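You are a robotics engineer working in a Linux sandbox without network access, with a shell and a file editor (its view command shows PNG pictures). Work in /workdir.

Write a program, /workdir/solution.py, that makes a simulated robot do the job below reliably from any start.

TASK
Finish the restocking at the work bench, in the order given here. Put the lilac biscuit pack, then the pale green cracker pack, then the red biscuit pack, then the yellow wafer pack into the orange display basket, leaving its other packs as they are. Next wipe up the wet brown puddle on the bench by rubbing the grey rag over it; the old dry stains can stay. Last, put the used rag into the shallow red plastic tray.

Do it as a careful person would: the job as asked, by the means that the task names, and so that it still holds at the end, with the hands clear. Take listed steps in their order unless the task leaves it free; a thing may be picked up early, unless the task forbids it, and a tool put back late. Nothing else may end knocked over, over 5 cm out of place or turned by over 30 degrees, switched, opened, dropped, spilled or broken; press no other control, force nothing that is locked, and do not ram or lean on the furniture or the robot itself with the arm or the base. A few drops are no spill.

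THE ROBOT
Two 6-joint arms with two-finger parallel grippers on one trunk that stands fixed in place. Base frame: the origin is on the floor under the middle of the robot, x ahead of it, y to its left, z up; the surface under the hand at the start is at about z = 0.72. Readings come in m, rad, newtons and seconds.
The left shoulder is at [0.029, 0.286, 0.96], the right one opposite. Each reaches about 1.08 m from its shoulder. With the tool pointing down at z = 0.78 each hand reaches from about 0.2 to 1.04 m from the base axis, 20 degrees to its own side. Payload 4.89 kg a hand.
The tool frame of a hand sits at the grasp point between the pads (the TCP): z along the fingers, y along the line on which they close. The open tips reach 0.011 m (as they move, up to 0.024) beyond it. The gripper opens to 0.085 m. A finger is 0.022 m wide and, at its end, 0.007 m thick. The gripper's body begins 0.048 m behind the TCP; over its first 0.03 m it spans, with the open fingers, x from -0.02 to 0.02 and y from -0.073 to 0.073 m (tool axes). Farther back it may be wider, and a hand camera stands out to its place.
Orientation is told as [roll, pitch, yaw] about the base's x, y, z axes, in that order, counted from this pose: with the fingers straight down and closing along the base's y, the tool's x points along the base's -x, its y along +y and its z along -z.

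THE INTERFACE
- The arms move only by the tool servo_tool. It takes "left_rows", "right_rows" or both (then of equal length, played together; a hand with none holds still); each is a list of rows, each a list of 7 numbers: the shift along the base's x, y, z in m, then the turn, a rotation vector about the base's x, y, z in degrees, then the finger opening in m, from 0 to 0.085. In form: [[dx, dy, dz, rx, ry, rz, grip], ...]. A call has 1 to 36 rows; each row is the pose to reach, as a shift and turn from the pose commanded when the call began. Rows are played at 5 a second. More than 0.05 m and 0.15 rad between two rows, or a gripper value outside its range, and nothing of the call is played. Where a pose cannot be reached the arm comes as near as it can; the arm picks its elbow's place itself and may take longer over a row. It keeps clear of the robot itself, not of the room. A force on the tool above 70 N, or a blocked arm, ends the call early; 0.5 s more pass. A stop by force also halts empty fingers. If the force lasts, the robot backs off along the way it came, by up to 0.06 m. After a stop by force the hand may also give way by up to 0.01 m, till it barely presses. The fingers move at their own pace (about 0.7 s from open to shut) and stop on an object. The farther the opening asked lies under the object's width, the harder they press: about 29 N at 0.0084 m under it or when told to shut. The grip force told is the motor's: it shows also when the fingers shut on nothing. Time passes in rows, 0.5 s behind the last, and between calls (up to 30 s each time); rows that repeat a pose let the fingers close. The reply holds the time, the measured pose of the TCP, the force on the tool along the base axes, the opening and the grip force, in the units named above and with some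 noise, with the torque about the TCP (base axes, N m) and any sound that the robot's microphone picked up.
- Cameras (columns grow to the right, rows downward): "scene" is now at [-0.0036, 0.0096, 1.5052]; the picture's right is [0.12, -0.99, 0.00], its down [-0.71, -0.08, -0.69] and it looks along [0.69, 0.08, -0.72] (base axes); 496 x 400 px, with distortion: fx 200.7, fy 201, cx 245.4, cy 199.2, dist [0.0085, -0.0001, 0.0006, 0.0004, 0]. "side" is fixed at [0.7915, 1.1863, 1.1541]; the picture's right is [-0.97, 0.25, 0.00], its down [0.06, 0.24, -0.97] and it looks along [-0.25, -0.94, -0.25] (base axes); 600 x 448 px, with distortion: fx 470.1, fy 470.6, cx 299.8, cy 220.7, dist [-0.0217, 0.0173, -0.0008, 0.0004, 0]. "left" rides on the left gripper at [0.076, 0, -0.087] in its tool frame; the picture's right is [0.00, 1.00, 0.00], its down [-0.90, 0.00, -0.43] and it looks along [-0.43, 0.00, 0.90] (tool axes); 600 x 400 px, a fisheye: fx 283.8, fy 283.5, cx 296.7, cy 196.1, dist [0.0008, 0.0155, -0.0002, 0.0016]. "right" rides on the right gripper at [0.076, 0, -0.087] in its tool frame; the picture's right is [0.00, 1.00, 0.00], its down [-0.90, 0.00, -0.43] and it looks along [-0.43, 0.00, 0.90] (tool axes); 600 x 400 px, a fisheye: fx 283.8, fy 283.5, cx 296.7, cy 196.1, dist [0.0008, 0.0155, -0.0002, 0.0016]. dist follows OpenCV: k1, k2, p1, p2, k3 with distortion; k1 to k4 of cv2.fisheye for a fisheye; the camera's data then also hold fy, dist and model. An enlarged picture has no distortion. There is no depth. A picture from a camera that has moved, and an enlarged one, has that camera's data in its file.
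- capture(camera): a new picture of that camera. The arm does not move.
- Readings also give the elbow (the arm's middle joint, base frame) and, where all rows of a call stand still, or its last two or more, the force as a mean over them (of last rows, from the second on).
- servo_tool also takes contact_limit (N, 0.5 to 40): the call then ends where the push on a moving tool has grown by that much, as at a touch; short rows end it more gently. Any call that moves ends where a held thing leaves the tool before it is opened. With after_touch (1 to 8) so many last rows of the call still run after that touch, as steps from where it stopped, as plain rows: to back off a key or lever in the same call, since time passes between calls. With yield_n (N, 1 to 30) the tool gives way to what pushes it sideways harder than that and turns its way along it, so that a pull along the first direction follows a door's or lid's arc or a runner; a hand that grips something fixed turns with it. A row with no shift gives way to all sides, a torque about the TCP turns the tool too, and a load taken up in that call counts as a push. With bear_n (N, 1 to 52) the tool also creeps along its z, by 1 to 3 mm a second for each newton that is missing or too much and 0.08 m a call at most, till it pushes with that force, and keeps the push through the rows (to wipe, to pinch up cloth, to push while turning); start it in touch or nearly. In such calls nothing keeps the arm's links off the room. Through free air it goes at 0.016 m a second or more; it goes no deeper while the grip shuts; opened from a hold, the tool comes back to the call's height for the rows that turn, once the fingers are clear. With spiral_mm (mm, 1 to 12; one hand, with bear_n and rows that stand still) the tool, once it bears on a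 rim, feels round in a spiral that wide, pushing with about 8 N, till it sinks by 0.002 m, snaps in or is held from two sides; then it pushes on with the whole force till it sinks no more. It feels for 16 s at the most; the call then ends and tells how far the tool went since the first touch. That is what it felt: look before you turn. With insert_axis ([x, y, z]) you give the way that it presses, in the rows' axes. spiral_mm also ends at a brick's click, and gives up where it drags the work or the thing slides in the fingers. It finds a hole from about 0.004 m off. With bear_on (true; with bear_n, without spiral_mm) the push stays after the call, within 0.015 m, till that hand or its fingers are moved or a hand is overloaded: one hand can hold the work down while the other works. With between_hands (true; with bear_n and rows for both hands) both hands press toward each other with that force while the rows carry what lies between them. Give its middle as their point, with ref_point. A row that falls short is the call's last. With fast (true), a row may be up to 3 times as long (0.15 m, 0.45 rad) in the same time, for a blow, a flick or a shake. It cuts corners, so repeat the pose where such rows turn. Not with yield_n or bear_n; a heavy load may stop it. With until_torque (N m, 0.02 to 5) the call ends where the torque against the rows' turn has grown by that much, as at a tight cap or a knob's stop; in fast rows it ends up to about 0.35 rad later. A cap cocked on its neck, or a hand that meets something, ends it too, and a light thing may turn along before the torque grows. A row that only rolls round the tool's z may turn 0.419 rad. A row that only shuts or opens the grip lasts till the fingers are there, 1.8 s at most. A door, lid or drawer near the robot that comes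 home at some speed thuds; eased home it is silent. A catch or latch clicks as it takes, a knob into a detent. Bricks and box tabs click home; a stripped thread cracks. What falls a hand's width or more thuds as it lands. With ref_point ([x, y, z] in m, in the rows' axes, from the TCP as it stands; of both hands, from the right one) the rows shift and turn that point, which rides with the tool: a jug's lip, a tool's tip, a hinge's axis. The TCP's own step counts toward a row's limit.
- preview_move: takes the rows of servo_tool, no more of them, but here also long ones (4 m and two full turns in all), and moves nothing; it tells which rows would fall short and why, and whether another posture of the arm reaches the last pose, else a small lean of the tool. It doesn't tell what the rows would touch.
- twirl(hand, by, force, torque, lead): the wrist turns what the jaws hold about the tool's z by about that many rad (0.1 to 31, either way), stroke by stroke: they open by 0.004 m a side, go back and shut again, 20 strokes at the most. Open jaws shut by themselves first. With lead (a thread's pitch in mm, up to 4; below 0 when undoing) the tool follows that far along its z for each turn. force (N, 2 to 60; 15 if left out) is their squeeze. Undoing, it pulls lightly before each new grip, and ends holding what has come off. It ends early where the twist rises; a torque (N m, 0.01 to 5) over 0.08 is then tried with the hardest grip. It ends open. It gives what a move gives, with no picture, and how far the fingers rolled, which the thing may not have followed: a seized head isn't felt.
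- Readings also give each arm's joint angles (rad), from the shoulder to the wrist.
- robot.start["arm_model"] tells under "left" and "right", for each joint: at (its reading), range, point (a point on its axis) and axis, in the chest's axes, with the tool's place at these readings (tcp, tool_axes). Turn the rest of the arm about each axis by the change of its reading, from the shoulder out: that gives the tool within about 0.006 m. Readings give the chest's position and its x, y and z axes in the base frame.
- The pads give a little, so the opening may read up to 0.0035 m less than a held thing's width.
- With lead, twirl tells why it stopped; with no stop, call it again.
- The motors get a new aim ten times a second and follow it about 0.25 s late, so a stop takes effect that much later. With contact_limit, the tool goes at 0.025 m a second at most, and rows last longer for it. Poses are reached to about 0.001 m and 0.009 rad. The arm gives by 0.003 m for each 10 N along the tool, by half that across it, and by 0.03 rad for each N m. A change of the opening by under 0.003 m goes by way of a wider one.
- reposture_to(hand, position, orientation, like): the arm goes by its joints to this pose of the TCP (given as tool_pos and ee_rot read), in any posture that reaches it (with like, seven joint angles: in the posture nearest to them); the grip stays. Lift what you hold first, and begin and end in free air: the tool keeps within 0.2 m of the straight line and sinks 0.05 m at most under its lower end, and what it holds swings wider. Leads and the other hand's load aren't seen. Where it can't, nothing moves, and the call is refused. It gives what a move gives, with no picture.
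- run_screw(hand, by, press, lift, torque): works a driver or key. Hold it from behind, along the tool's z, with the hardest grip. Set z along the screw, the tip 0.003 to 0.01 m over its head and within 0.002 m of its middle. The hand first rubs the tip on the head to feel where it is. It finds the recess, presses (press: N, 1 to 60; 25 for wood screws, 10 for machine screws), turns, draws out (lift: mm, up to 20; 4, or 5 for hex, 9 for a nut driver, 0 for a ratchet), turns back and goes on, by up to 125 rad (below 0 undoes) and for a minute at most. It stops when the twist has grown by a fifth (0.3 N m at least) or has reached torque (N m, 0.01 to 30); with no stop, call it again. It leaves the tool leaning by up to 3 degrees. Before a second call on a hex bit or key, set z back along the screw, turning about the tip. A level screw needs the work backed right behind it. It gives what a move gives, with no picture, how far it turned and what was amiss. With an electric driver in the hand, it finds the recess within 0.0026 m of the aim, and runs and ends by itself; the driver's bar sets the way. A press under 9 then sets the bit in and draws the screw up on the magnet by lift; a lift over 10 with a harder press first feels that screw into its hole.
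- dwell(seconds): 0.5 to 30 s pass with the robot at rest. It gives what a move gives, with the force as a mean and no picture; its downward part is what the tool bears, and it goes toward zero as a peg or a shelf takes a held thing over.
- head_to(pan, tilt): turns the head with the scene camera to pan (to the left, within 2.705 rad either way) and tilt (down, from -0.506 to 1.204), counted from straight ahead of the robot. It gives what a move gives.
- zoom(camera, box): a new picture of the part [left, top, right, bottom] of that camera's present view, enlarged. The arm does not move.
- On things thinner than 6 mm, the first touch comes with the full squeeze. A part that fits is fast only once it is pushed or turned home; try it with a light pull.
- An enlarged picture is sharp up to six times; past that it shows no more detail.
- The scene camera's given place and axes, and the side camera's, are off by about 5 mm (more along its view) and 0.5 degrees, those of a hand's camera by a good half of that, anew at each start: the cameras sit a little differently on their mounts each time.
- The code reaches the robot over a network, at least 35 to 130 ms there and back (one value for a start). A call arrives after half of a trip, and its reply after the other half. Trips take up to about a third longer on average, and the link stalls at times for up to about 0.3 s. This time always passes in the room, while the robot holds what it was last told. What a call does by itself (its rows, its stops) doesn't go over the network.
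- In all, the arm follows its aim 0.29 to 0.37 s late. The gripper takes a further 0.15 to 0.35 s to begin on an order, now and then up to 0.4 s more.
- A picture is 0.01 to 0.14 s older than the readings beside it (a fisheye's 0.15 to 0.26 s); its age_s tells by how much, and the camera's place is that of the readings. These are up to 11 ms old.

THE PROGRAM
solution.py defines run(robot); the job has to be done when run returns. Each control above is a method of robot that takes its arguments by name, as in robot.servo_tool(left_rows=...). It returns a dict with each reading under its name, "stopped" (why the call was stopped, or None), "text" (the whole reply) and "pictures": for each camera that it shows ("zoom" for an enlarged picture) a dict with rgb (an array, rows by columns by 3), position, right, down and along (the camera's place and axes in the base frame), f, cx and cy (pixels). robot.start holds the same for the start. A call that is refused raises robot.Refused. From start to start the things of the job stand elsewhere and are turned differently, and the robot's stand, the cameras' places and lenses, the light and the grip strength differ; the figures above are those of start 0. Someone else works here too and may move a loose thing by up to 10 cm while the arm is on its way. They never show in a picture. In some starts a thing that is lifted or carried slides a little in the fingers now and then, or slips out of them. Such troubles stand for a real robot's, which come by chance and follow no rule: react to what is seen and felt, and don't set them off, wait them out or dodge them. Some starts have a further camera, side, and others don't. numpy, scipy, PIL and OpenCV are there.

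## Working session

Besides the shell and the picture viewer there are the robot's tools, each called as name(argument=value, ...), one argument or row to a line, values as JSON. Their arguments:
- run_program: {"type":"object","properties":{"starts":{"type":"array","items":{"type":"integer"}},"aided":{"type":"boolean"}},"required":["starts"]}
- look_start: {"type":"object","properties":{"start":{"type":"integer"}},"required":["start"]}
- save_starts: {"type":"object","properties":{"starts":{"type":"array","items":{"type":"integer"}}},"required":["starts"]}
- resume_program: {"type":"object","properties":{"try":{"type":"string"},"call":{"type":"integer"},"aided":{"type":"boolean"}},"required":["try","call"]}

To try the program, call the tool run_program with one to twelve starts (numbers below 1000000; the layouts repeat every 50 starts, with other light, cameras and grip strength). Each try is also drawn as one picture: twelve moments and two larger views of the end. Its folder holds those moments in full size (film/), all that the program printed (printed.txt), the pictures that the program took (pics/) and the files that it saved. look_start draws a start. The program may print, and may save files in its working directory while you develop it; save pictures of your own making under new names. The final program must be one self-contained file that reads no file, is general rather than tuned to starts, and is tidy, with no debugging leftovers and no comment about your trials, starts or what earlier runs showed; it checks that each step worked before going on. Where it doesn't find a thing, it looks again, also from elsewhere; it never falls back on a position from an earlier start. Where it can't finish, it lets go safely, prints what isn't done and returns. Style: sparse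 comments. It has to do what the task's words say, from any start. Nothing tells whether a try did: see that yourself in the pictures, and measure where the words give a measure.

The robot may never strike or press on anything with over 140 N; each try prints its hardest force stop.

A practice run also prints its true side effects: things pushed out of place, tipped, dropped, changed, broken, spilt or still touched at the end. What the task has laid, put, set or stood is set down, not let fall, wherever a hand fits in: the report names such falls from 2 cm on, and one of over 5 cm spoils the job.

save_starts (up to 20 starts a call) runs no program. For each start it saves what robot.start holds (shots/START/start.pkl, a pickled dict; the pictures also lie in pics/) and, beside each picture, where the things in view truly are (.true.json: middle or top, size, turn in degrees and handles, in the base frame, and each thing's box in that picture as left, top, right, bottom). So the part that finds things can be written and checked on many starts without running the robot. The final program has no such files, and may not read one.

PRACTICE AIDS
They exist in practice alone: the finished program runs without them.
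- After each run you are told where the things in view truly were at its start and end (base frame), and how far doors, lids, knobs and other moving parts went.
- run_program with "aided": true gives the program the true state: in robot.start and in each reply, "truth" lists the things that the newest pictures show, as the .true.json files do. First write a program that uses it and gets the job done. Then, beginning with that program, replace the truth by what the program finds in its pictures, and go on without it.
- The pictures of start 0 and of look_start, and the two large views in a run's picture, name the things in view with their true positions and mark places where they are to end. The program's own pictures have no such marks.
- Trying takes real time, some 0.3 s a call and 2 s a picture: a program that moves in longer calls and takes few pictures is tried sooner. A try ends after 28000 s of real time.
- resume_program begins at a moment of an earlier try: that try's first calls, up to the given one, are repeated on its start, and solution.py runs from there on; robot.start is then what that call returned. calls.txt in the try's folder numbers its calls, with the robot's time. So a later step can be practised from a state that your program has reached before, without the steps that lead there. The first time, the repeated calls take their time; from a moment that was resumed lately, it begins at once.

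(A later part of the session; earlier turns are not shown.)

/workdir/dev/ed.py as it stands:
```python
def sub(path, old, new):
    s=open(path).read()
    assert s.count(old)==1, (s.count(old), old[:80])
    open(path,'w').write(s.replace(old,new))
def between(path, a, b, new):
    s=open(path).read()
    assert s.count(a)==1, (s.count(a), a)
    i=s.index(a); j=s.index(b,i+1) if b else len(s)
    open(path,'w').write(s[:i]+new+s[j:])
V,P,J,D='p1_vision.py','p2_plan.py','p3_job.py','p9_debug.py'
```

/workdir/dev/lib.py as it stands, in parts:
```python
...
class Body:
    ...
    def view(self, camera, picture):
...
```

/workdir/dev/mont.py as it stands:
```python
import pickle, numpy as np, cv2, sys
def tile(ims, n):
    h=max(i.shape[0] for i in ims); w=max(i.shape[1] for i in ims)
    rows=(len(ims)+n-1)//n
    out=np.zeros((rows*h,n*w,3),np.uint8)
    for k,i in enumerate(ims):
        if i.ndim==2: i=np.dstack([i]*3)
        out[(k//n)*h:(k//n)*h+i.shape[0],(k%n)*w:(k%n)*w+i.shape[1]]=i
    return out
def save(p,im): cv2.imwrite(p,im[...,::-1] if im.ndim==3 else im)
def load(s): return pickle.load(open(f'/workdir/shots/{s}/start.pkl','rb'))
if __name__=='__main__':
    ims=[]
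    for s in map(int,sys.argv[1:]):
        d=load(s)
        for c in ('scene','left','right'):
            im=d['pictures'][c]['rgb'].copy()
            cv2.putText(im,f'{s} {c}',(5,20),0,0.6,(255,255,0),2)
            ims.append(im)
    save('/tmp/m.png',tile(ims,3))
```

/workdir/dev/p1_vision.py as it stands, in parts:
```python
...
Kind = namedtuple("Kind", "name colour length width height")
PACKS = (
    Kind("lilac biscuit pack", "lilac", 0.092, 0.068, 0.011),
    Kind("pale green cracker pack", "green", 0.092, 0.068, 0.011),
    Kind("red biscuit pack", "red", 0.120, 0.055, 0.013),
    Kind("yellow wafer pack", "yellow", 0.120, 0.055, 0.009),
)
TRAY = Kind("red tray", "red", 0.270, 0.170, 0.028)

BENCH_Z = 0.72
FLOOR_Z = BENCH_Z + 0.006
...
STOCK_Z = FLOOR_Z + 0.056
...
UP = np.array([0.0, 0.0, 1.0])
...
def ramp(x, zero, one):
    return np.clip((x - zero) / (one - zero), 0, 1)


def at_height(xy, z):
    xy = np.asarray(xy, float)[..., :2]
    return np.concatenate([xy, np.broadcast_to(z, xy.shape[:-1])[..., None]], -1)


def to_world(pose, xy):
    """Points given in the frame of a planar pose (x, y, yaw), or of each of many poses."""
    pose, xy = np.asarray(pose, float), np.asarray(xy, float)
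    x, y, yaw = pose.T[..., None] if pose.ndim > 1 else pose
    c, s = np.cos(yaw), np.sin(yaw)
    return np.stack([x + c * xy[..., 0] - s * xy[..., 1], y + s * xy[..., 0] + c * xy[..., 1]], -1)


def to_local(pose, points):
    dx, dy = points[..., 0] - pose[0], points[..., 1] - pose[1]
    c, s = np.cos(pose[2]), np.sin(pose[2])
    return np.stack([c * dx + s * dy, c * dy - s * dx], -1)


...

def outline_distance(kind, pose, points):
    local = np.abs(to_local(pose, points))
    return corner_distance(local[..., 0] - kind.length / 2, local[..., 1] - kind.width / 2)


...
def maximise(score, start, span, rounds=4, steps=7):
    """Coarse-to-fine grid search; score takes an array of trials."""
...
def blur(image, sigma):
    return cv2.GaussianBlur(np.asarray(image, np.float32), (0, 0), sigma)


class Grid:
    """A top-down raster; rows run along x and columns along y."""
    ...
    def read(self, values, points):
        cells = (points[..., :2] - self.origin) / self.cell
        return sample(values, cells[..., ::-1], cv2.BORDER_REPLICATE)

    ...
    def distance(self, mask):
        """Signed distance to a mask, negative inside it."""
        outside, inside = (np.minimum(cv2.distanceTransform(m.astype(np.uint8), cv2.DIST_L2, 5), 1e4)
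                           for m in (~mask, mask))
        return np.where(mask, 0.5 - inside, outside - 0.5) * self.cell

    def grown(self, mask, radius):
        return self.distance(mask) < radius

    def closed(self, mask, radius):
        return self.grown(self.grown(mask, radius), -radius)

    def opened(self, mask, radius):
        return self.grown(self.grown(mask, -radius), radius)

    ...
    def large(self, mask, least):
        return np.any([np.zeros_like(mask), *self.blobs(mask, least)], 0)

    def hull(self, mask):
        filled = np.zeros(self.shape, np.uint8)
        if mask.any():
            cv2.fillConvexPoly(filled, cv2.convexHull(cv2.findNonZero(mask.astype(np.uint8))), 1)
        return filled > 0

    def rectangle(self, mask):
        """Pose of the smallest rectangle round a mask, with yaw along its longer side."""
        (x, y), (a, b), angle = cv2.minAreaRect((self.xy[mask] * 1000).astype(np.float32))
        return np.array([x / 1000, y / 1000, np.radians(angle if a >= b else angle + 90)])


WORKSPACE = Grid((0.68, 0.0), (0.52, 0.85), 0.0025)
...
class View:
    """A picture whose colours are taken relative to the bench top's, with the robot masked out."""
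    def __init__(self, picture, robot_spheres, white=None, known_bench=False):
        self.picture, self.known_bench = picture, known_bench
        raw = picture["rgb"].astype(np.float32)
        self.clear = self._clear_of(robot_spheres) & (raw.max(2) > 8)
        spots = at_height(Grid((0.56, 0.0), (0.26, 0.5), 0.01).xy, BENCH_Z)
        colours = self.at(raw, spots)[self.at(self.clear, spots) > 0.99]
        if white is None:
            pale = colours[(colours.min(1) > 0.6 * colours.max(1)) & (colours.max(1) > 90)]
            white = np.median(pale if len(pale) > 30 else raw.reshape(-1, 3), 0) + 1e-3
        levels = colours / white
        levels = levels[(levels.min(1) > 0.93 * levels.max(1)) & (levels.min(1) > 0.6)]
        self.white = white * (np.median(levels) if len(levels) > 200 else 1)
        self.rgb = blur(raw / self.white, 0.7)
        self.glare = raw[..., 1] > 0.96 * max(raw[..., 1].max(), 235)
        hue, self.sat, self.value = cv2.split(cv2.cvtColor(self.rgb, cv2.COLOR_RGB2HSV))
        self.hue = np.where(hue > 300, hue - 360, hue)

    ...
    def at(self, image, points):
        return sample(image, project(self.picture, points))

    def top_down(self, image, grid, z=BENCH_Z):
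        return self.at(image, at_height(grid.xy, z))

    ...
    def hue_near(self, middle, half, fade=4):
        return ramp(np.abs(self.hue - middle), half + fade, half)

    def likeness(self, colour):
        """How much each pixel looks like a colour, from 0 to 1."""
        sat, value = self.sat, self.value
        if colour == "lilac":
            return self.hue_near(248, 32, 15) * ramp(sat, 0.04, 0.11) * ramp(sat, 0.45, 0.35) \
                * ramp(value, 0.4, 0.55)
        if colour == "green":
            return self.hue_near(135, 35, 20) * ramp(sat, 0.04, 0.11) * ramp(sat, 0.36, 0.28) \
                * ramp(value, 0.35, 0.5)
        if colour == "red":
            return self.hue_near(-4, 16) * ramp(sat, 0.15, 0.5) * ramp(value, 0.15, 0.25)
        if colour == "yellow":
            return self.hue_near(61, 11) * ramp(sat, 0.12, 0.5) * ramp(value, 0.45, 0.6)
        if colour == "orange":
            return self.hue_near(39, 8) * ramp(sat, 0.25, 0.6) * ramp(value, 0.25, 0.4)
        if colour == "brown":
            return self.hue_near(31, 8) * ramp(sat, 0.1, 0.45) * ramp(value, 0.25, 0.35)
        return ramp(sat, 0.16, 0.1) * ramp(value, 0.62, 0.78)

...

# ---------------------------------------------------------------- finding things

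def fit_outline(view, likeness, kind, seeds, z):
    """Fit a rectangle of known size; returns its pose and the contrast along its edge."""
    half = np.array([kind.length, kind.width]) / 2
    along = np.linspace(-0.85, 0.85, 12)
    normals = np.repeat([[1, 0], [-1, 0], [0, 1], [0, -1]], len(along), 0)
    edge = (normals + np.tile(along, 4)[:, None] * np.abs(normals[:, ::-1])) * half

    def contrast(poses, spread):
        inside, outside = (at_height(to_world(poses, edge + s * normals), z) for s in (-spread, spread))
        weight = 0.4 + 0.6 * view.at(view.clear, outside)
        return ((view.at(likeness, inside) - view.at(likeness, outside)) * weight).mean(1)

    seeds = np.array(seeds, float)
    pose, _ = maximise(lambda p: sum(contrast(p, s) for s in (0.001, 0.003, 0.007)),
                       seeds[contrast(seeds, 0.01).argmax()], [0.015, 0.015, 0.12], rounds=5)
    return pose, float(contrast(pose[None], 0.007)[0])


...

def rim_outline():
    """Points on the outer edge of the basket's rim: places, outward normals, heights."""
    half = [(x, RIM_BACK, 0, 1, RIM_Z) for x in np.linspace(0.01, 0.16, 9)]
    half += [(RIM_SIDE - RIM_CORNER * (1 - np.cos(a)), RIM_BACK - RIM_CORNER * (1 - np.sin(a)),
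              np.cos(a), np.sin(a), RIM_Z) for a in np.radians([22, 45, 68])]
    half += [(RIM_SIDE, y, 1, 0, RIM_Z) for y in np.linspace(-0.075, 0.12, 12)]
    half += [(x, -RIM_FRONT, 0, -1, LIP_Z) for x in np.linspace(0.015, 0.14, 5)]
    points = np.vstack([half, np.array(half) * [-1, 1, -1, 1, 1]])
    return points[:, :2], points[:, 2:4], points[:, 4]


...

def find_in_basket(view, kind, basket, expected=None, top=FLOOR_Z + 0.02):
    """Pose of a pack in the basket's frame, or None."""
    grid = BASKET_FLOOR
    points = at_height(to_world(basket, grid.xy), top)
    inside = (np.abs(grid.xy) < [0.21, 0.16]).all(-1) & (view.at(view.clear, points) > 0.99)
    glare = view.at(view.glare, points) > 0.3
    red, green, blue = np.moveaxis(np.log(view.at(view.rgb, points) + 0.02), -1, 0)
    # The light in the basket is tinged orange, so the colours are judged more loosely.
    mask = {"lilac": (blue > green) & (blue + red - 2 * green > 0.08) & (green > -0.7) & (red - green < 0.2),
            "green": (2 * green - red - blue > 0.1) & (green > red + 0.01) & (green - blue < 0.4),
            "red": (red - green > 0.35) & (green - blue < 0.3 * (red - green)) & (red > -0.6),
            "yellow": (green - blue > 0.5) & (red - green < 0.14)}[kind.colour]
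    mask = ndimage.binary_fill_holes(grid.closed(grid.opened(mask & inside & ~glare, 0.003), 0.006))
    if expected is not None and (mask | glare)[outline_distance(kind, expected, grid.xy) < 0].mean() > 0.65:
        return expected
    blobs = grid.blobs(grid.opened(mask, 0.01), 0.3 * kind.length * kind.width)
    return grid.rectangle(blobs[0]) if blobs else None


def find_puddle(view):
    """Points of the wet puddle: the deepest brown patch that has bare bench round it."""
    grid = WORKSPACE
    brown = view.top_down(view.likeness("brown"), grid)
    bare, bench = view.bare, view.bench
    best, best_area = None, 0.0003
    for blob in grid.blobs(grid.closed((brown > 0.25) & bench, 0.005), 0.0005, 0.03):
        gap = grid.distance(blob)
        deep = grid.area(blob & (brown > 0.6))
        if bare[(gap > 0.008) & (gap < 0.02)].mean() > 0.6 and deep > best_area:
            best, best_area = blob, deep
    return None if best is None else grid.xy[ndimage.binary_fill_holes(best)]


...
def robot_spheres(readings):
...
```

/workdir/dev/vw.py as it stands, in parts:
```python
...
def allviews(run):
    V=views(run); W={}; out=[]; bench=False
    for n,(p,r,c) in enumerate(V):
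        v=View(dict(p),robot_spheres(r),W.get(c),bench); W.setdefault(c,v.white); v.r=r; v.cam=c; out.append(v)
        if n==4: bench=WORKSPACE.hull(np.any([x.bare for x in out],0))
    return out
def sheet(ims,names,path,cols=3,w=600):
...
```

View /tmp/v.png

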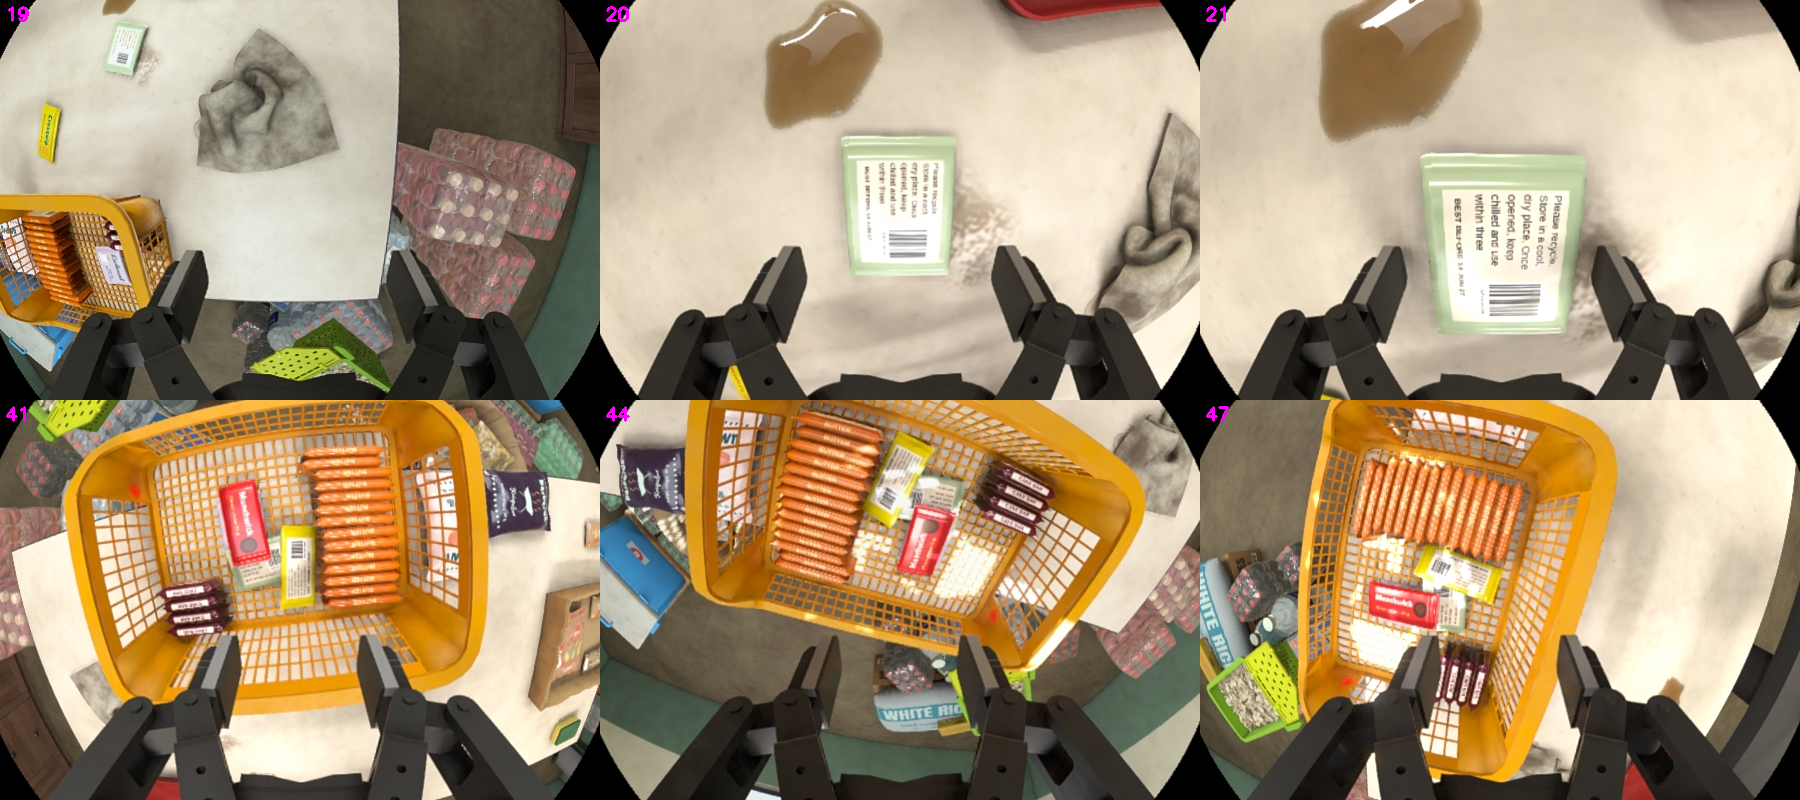

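```bash
cd /workdir/dev; python3 - <<'E'
from ed import *
sub(V,'Kind("red tray", "red",','Kind("red tray", "dark red",')
sub(V,'''        if colour == "red":
''','''        if colour == "red":
            return self.hue_near(-3, 14) * ramp(sat, 0.12, 0.4) * ramp(value, 0.35, 0.5)
        if colour == "dark red":
''')
between(V,'def fit_outline(','def rim_outline','''def fit_outline(view, likeness, kind, seeds, base):
    """Fit a rectangle of known size that lies at a given height."""
    z = base + kind.height * (0.85 if kind is TRAY else 0.6)
    along = np.linspace(-0.85, 0.85, 12)
    normals = np.repeat([[1, 0], [-1, 0], [0, 1], [0, -1]], len(along), 0)
    edge = (normals + np.tile(along, 4)[:, None] * np.abs(normals[:, ::-1])) * half_size(kind)

    def contrast(poses, spread):
        inside, outside = (at_height(to_world(poses, edge + s * normals), z) for s in (-spread, spread))
        weight = 0.4 + 0.6 * view.at(view.clear, outside)
        return ((view.at(likeness, inside) - view.at(likeness, outside)) * weight).mean(1)

    seeds = np.array(seeds, float)
    seed = seeds[(contrast(seeds, 0.004) + contrast(seeds, 0.01)).argmax()]
    pose, sharpness = maximise(lambda p: sum(contrast(p, s) for s in (0.001, 0.003, 0.006)),
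                               seed, [0.015, 0.015, 0.12], rounds=5)
    return Outline(pose, base, max(contrast(pose[None], s)[0] for s in (0.0035, 0.007)), sharpness)


def find_outlines(view, likeness, kind, grid, region, base):
    """Fits to all patches of a colour that are about as large as the thing."""
    mask = (view.top_down(likeness * view.clear, grid, base + 0.7 * kind.height) > 0.5) & region
    mask = grid.large(grid.closed(mask, 0.004), 0.0002)
    area = kind.length * kind.width
    blobs = grid.blobs(grid.opened(ndimage.binary_fill_holes(mask), 0.006), 0.3 * area, 1.8 * area)
    if kind is not TRAY:
        # A pack that lies on its face shows its colour only round a white label.
        blobs += [grid.hull(mask & group) for reach in (0.015, 0.045)
                  for group in grid.blobs(grid.grown(mask, reach), 0.6 * area)]
    fits = []
    for blob in blobs:
        if 0.3 * area <= grid.area(blob) <= 1.8 * area:
            frame = grid.rectangle(blob)
            if any(fit.contrast > 0.7 and outline_distance(kind, fit.pose, frame) < 0 for fit in fits):
                continue
            # Part of the thing may be hidden, so each corner of what shows is tried as a true corner.
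            seeds = []
            for turned in (frame, frame + np.pi / 2 * UP):
                slack = half_size(kind) - np.abs(to_local(turned, grid.xy[blob])).max(0)
                shifts = slack * [[0, 0], [1, 1], [1, -1], [-1, 1], [-1, -1]]
                seeds.extend(at_height(to_world(turned, shifts), turned[2]))
            fits.append(fit_outline(view, likeness, kind, seeds, base))
    return fits


def find_on_bench(view, kind, least, exclude=lambda pose: False):
    """Outline of the pack or tray of this kind on the bench, or None."""
    off_bench = WORKSPACE.distance(view.bench)
    fits = find_outlines(view, view.likeness(kind.colour), kind, WORKSPACE, off_bench < 0.05, BENCH_Z)
    fits = [fit for fit in fits if fit.contrast > least and not exclude(fit.pose)
            and WORKSPACE.read(off_bench, fit.pose[None])[0] < kind.width / 3]
    return max(fits, key=lambda fit: fit.sharpness, default=None)


def find_in_basket(view, kind, basket):
    """Outline of a pack that lies in the basket at any height, or None."""
    grid = Grid(basket, 0.28, 0.0025)
    inside = (np.abs(to_local(basket, grid.xy)) < [0.21, 0.16]).all(-1)
    likeness = view.likeness(kind.colour) * ~view.glare
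    fits = [fit for base in np.linspace(FLOOR_Z, STOCK_Z, 6)
            for fit in find_outlines(view, likeness, kind, grid, inside, base) if fit.contrast > 0.3]
    return max(fits, key=lambda fit: fit.sharpness, default=None)


def shows_at(view, kind, pose, top):
    """Whether a pack's colour, or glare that would hide it, runs along the inside of its outline."""
    points = Grid(pose, 0.07, 0.002).xy
    border = points[np.abs(outline_distance(kind, pose, points) + 0.005) < 0.005]
    return view.at(np.maximum(view.likeness(kind.colour), view.glare), at_height(border, top)).mean() > 0.3


''')
between(V,'def find_in_basket(view, kind, basket, expected','def find_puddle','')
sub(V,'''def outline_distance(''','''def half_size(kind):
    return np.array([kind.length, kind.width]) / 2


def outline_distance(''')
sub(V,'''# ---------------------------------------------------------------- finding things

''','''# ---------------------------------------------------------------- finding things

Outline = namedtuple("Outline", "pose base contrast sharpness")


''')
E
cat p1_vision.py > lib.py; cat > t5.py <<'E'
from vw import *
import time
np.set_printoptions(precision=3,suppress=True)
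f=lambda o: o and '%s z%.3f c%.2f'%(o.pose,o.base,o.contrast)
A=allviews('009_start2')
for n in (14,16,17,19,20,21): t=time.time(); print(n,f(find_on_bench(A[n],PACKS[1],0.2)),round(time.time()-t,2))
b=np.array([0.96,-0.083,1.57])
ims=[]
for n,k in ((23,1),(28,2),(41,3),(44,3),(47,3),(41,2),(15,0),(15,1),(15,2),(15,3),(18,1),(18,2),(18,3)):
    t=time.time(); print(n,PACKS[k].colour,f(find_in_basket(A[n],PACKS[k],b)),round(time.time()-t,2))
    ims.append(np.dstack([A[n].likeness(PACKS[k].colour)*255,A[n].glare*90,A[n].value*100]).clip(0,255).astype(np.uint8))
ims.append(np.dstack([A[14].likeness('green')*255]*3).astype(np.uint8))
sheet(ims,range(20),'/tmp/v.png',5,380)
E
python3 t5.py
```

```text
14 [0.553 0.064 2.829] z0.720 c0.58 0.28
16 [0.548 0.054 2.812] z0.720 c0.93 0.4
17 [0.549 0.054 2.827] z0.720 c0.80 0.28
19 [0.55  0.054 2.804] z0.720 c0.91 0.23
20 [0.549 0.055 2.818] z0.720 c0.97 0.23
21 [0.549 0.055 2.816] z0.720 c0.94 0.23
23 green [ 0.919 -0.058  1.695] z0.726 c0.66 0.7
28 red [ 0.97  -0.047  0.06 ] z0.726 c0.93 0.7
41 yellow [ 0.903 -0.106  3.058] z0.726 c0.81 0.7
44 yellow [ 0.905 -0.107  2.991] z0.748 c0.73 0.55
47 yellow [ 0.905 -0.104  3.028] z0.737 c0.77 0.6
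41 red [ 0.978 -0.04   0.061] z0.737 c1.00 0.4
15 lilac [ 0.969 -0.037  0.068] z0.726 c0.87 0.65
15 green None 0.07
15 red None 0.07
15 yellow None 0.07
18 green None 0.07
18 red None 0.18
18 yellow None 0.07
```

View /tmp/v.png

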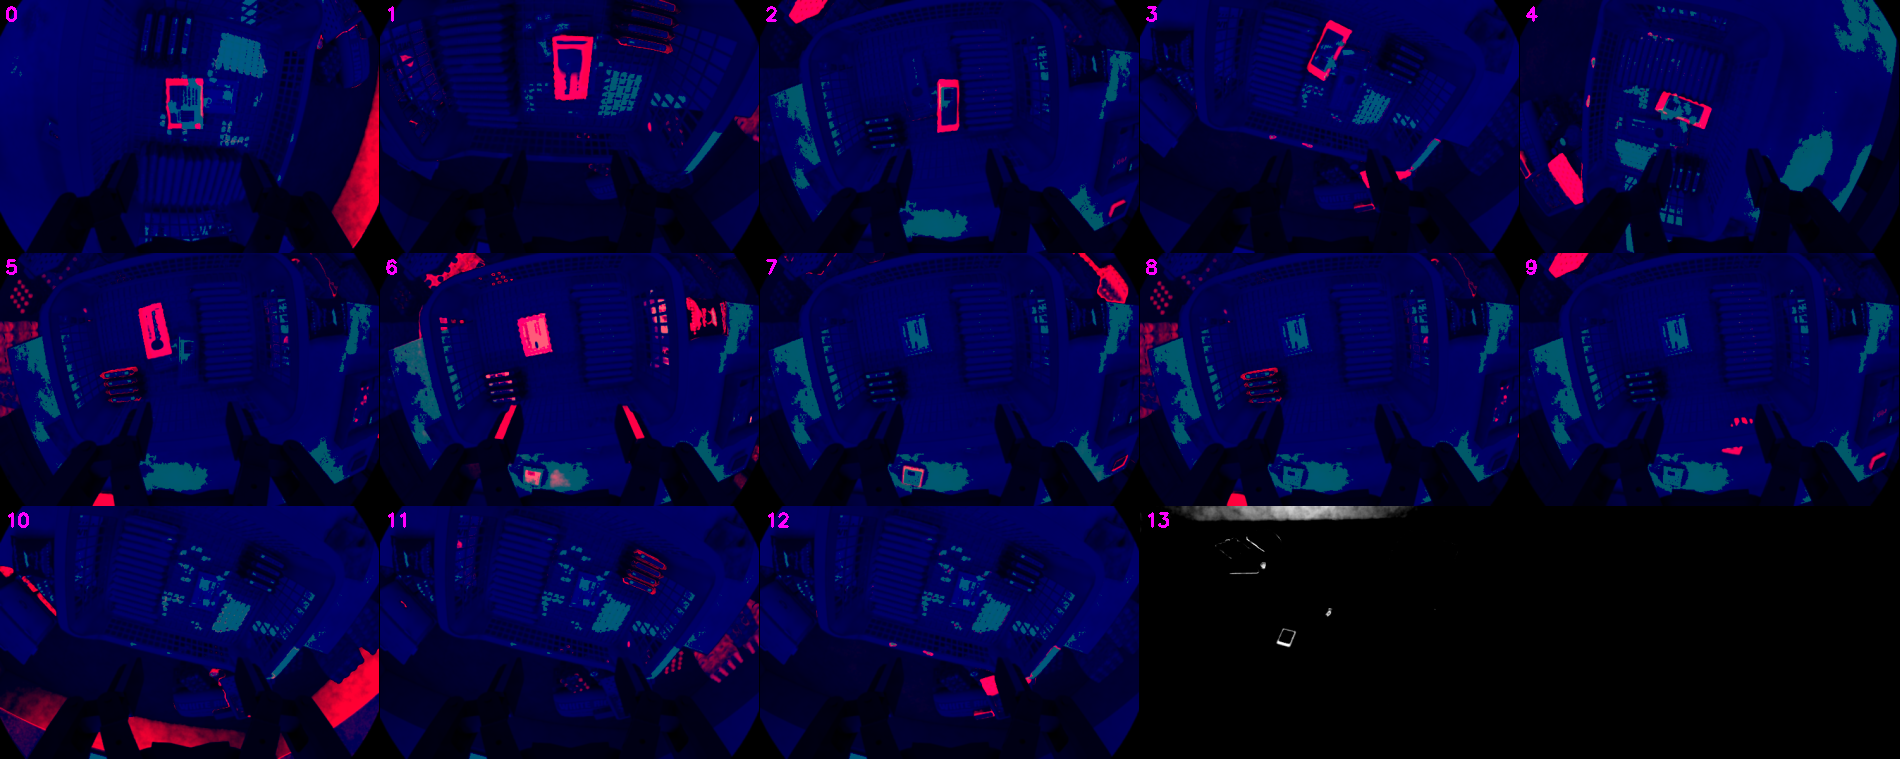

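```bash
cd /workdir/dev; python3 -c "
from vw import *
A=allviews('009_start2')
for n in (15,18,23,14):
    r=A[n].picture['rgb']; print(n,A[n].white.round(),r.reshape(-1,3).max(0),np.percentile(r.reshape(-1,3),99.8,axis=0))
r=A[15].picture['rgb']; print('lilac',r[110:150:10,255]); print('benchglare',r[345:365:5,290]); print('sun',A[23].picture['rgb'][75:100:5,375])
A=allviews('008_start1')
for n in (9,15): r=A[n].picture['rgb']; print(n,A[n].white.round(),r.reshape(-1,3).max(0),np.percentile(r.reshape(-1,3),99.8,axis=0))
import pickle
from mont import load
W=[]
for s in range(0,40):
    d=load(s); sp=robot_spheres(d)
    for c in ('left','right','scene'): W.append(View(d['pictures'][c],sp).white)
W=np.array(W); print(np.percentile(W[:,1],[0,10,50,90,100]),np.percentile(W[:,0]/W[:,1],[0,10,50,90,100]),np.percentile(W[:,2]/W[:,1],[0,10,50,90,100]))
"
```

```text
15 [251. 235. 210.] [255 255 255] [255. 255. 255.]
18 [240. 225. 201.] [255 255 255] [255. 255. 255.]
23 [229. 214. 191.] [255 255 255] [255. 255. 255.]
14 [243. 229. 206.] [255 255 255] [255. 255. 253.]
lilac [[255 255 255]
 [255 255 255]
 [255 251 255]
 [255 255 255]]
benchglare [[255 255 232]
 [255 255 239]
 [255 255 238]
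 [255 255 240]]
sun [[255 255 255]
 [253 253 239]
 [255 255 254]
 [255 255 248]
 [255 255 239]]
9 [207. 187. 160.] [255 255 255] [255. 255. 255.]
15 [222. 202. 174.] [255 255 255] [255. 255. 255.]
[159.79443359 177.70953369 194.63384247 214.01018372 239.84759521] [0.98201144 1.02011952 1.06112701 1.10125988 1.29483044] [0.80087334 0.8681583  0.90114251 0.93458162 0.9615441 ]
```

```bash
cd /workdir/dev; python3 - <<'E'
from ed import *
sub(V,'''        self.rgb = blur(raw / self.white, 0.7)
        self.glare = raw[..., 1] > 0.96 * max(raw[..., 1].max(), 235)
''','''        rgb, clipped = raw / self.white, raw > 252
        # A clipped channel is taken to be at least as bright as the others.
        least = np.where(clipped, rgb.max(2, keepdims=True), rgb).min(2, keepdims=True)
        self.rgb = blur(np.where(clipped, np.maximum(rgb, least), rgb), 0.7)
        self.glare = clipped[..., 0] & clipped[..., 1]
''')
E
cat p1_vision.py > lib.py; python3 -c "
from vw import *
np.set_printoptions(precision=3,suppress=True)
f=lambda o: o and '%s z%.3f c%.2f'%(o.pose,o.base,o.contrast)
A=allviews('009_start2'); ims=[]
b=np.array([0.96,-0.083,1.57])
for n in (0,1,4,6,7,15,18,9):
    print(n,f(find_on_bench(A[n],PACKS[0],0.2) if n<8 else find_in_basket(A[n],PACKS[0],b)))
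    ims+= [A[n].picture['rgb'],np.dstack([A[n].likeness('lilac')*255,A[n].glare*90,A[n].value*100]).clip(0,255).astype(np.uint8)]
sheet(ims,range(20),'/tmp/v.png',4,400)
"
```

```text
0 [0.616 0.031 0.212] z0.720 c0.93
1 [0.617 0.032 0.215] z0.720 c0.98
4 [0.62  0.04  0.229] z0.720 c0.90
6 [0.619 0.032 0.22 ] z0.720 c1.00
7 [0.618 0.033 0.224] z0.720 c0.99
15 [ 0.97  -0.036  0.063] z0.726 c1.00
18 [ 0.971 -0.036  0.062] z0.726 c0.96
9 [ 0.97  -0.037  0.056] z0.726 c0.95
```

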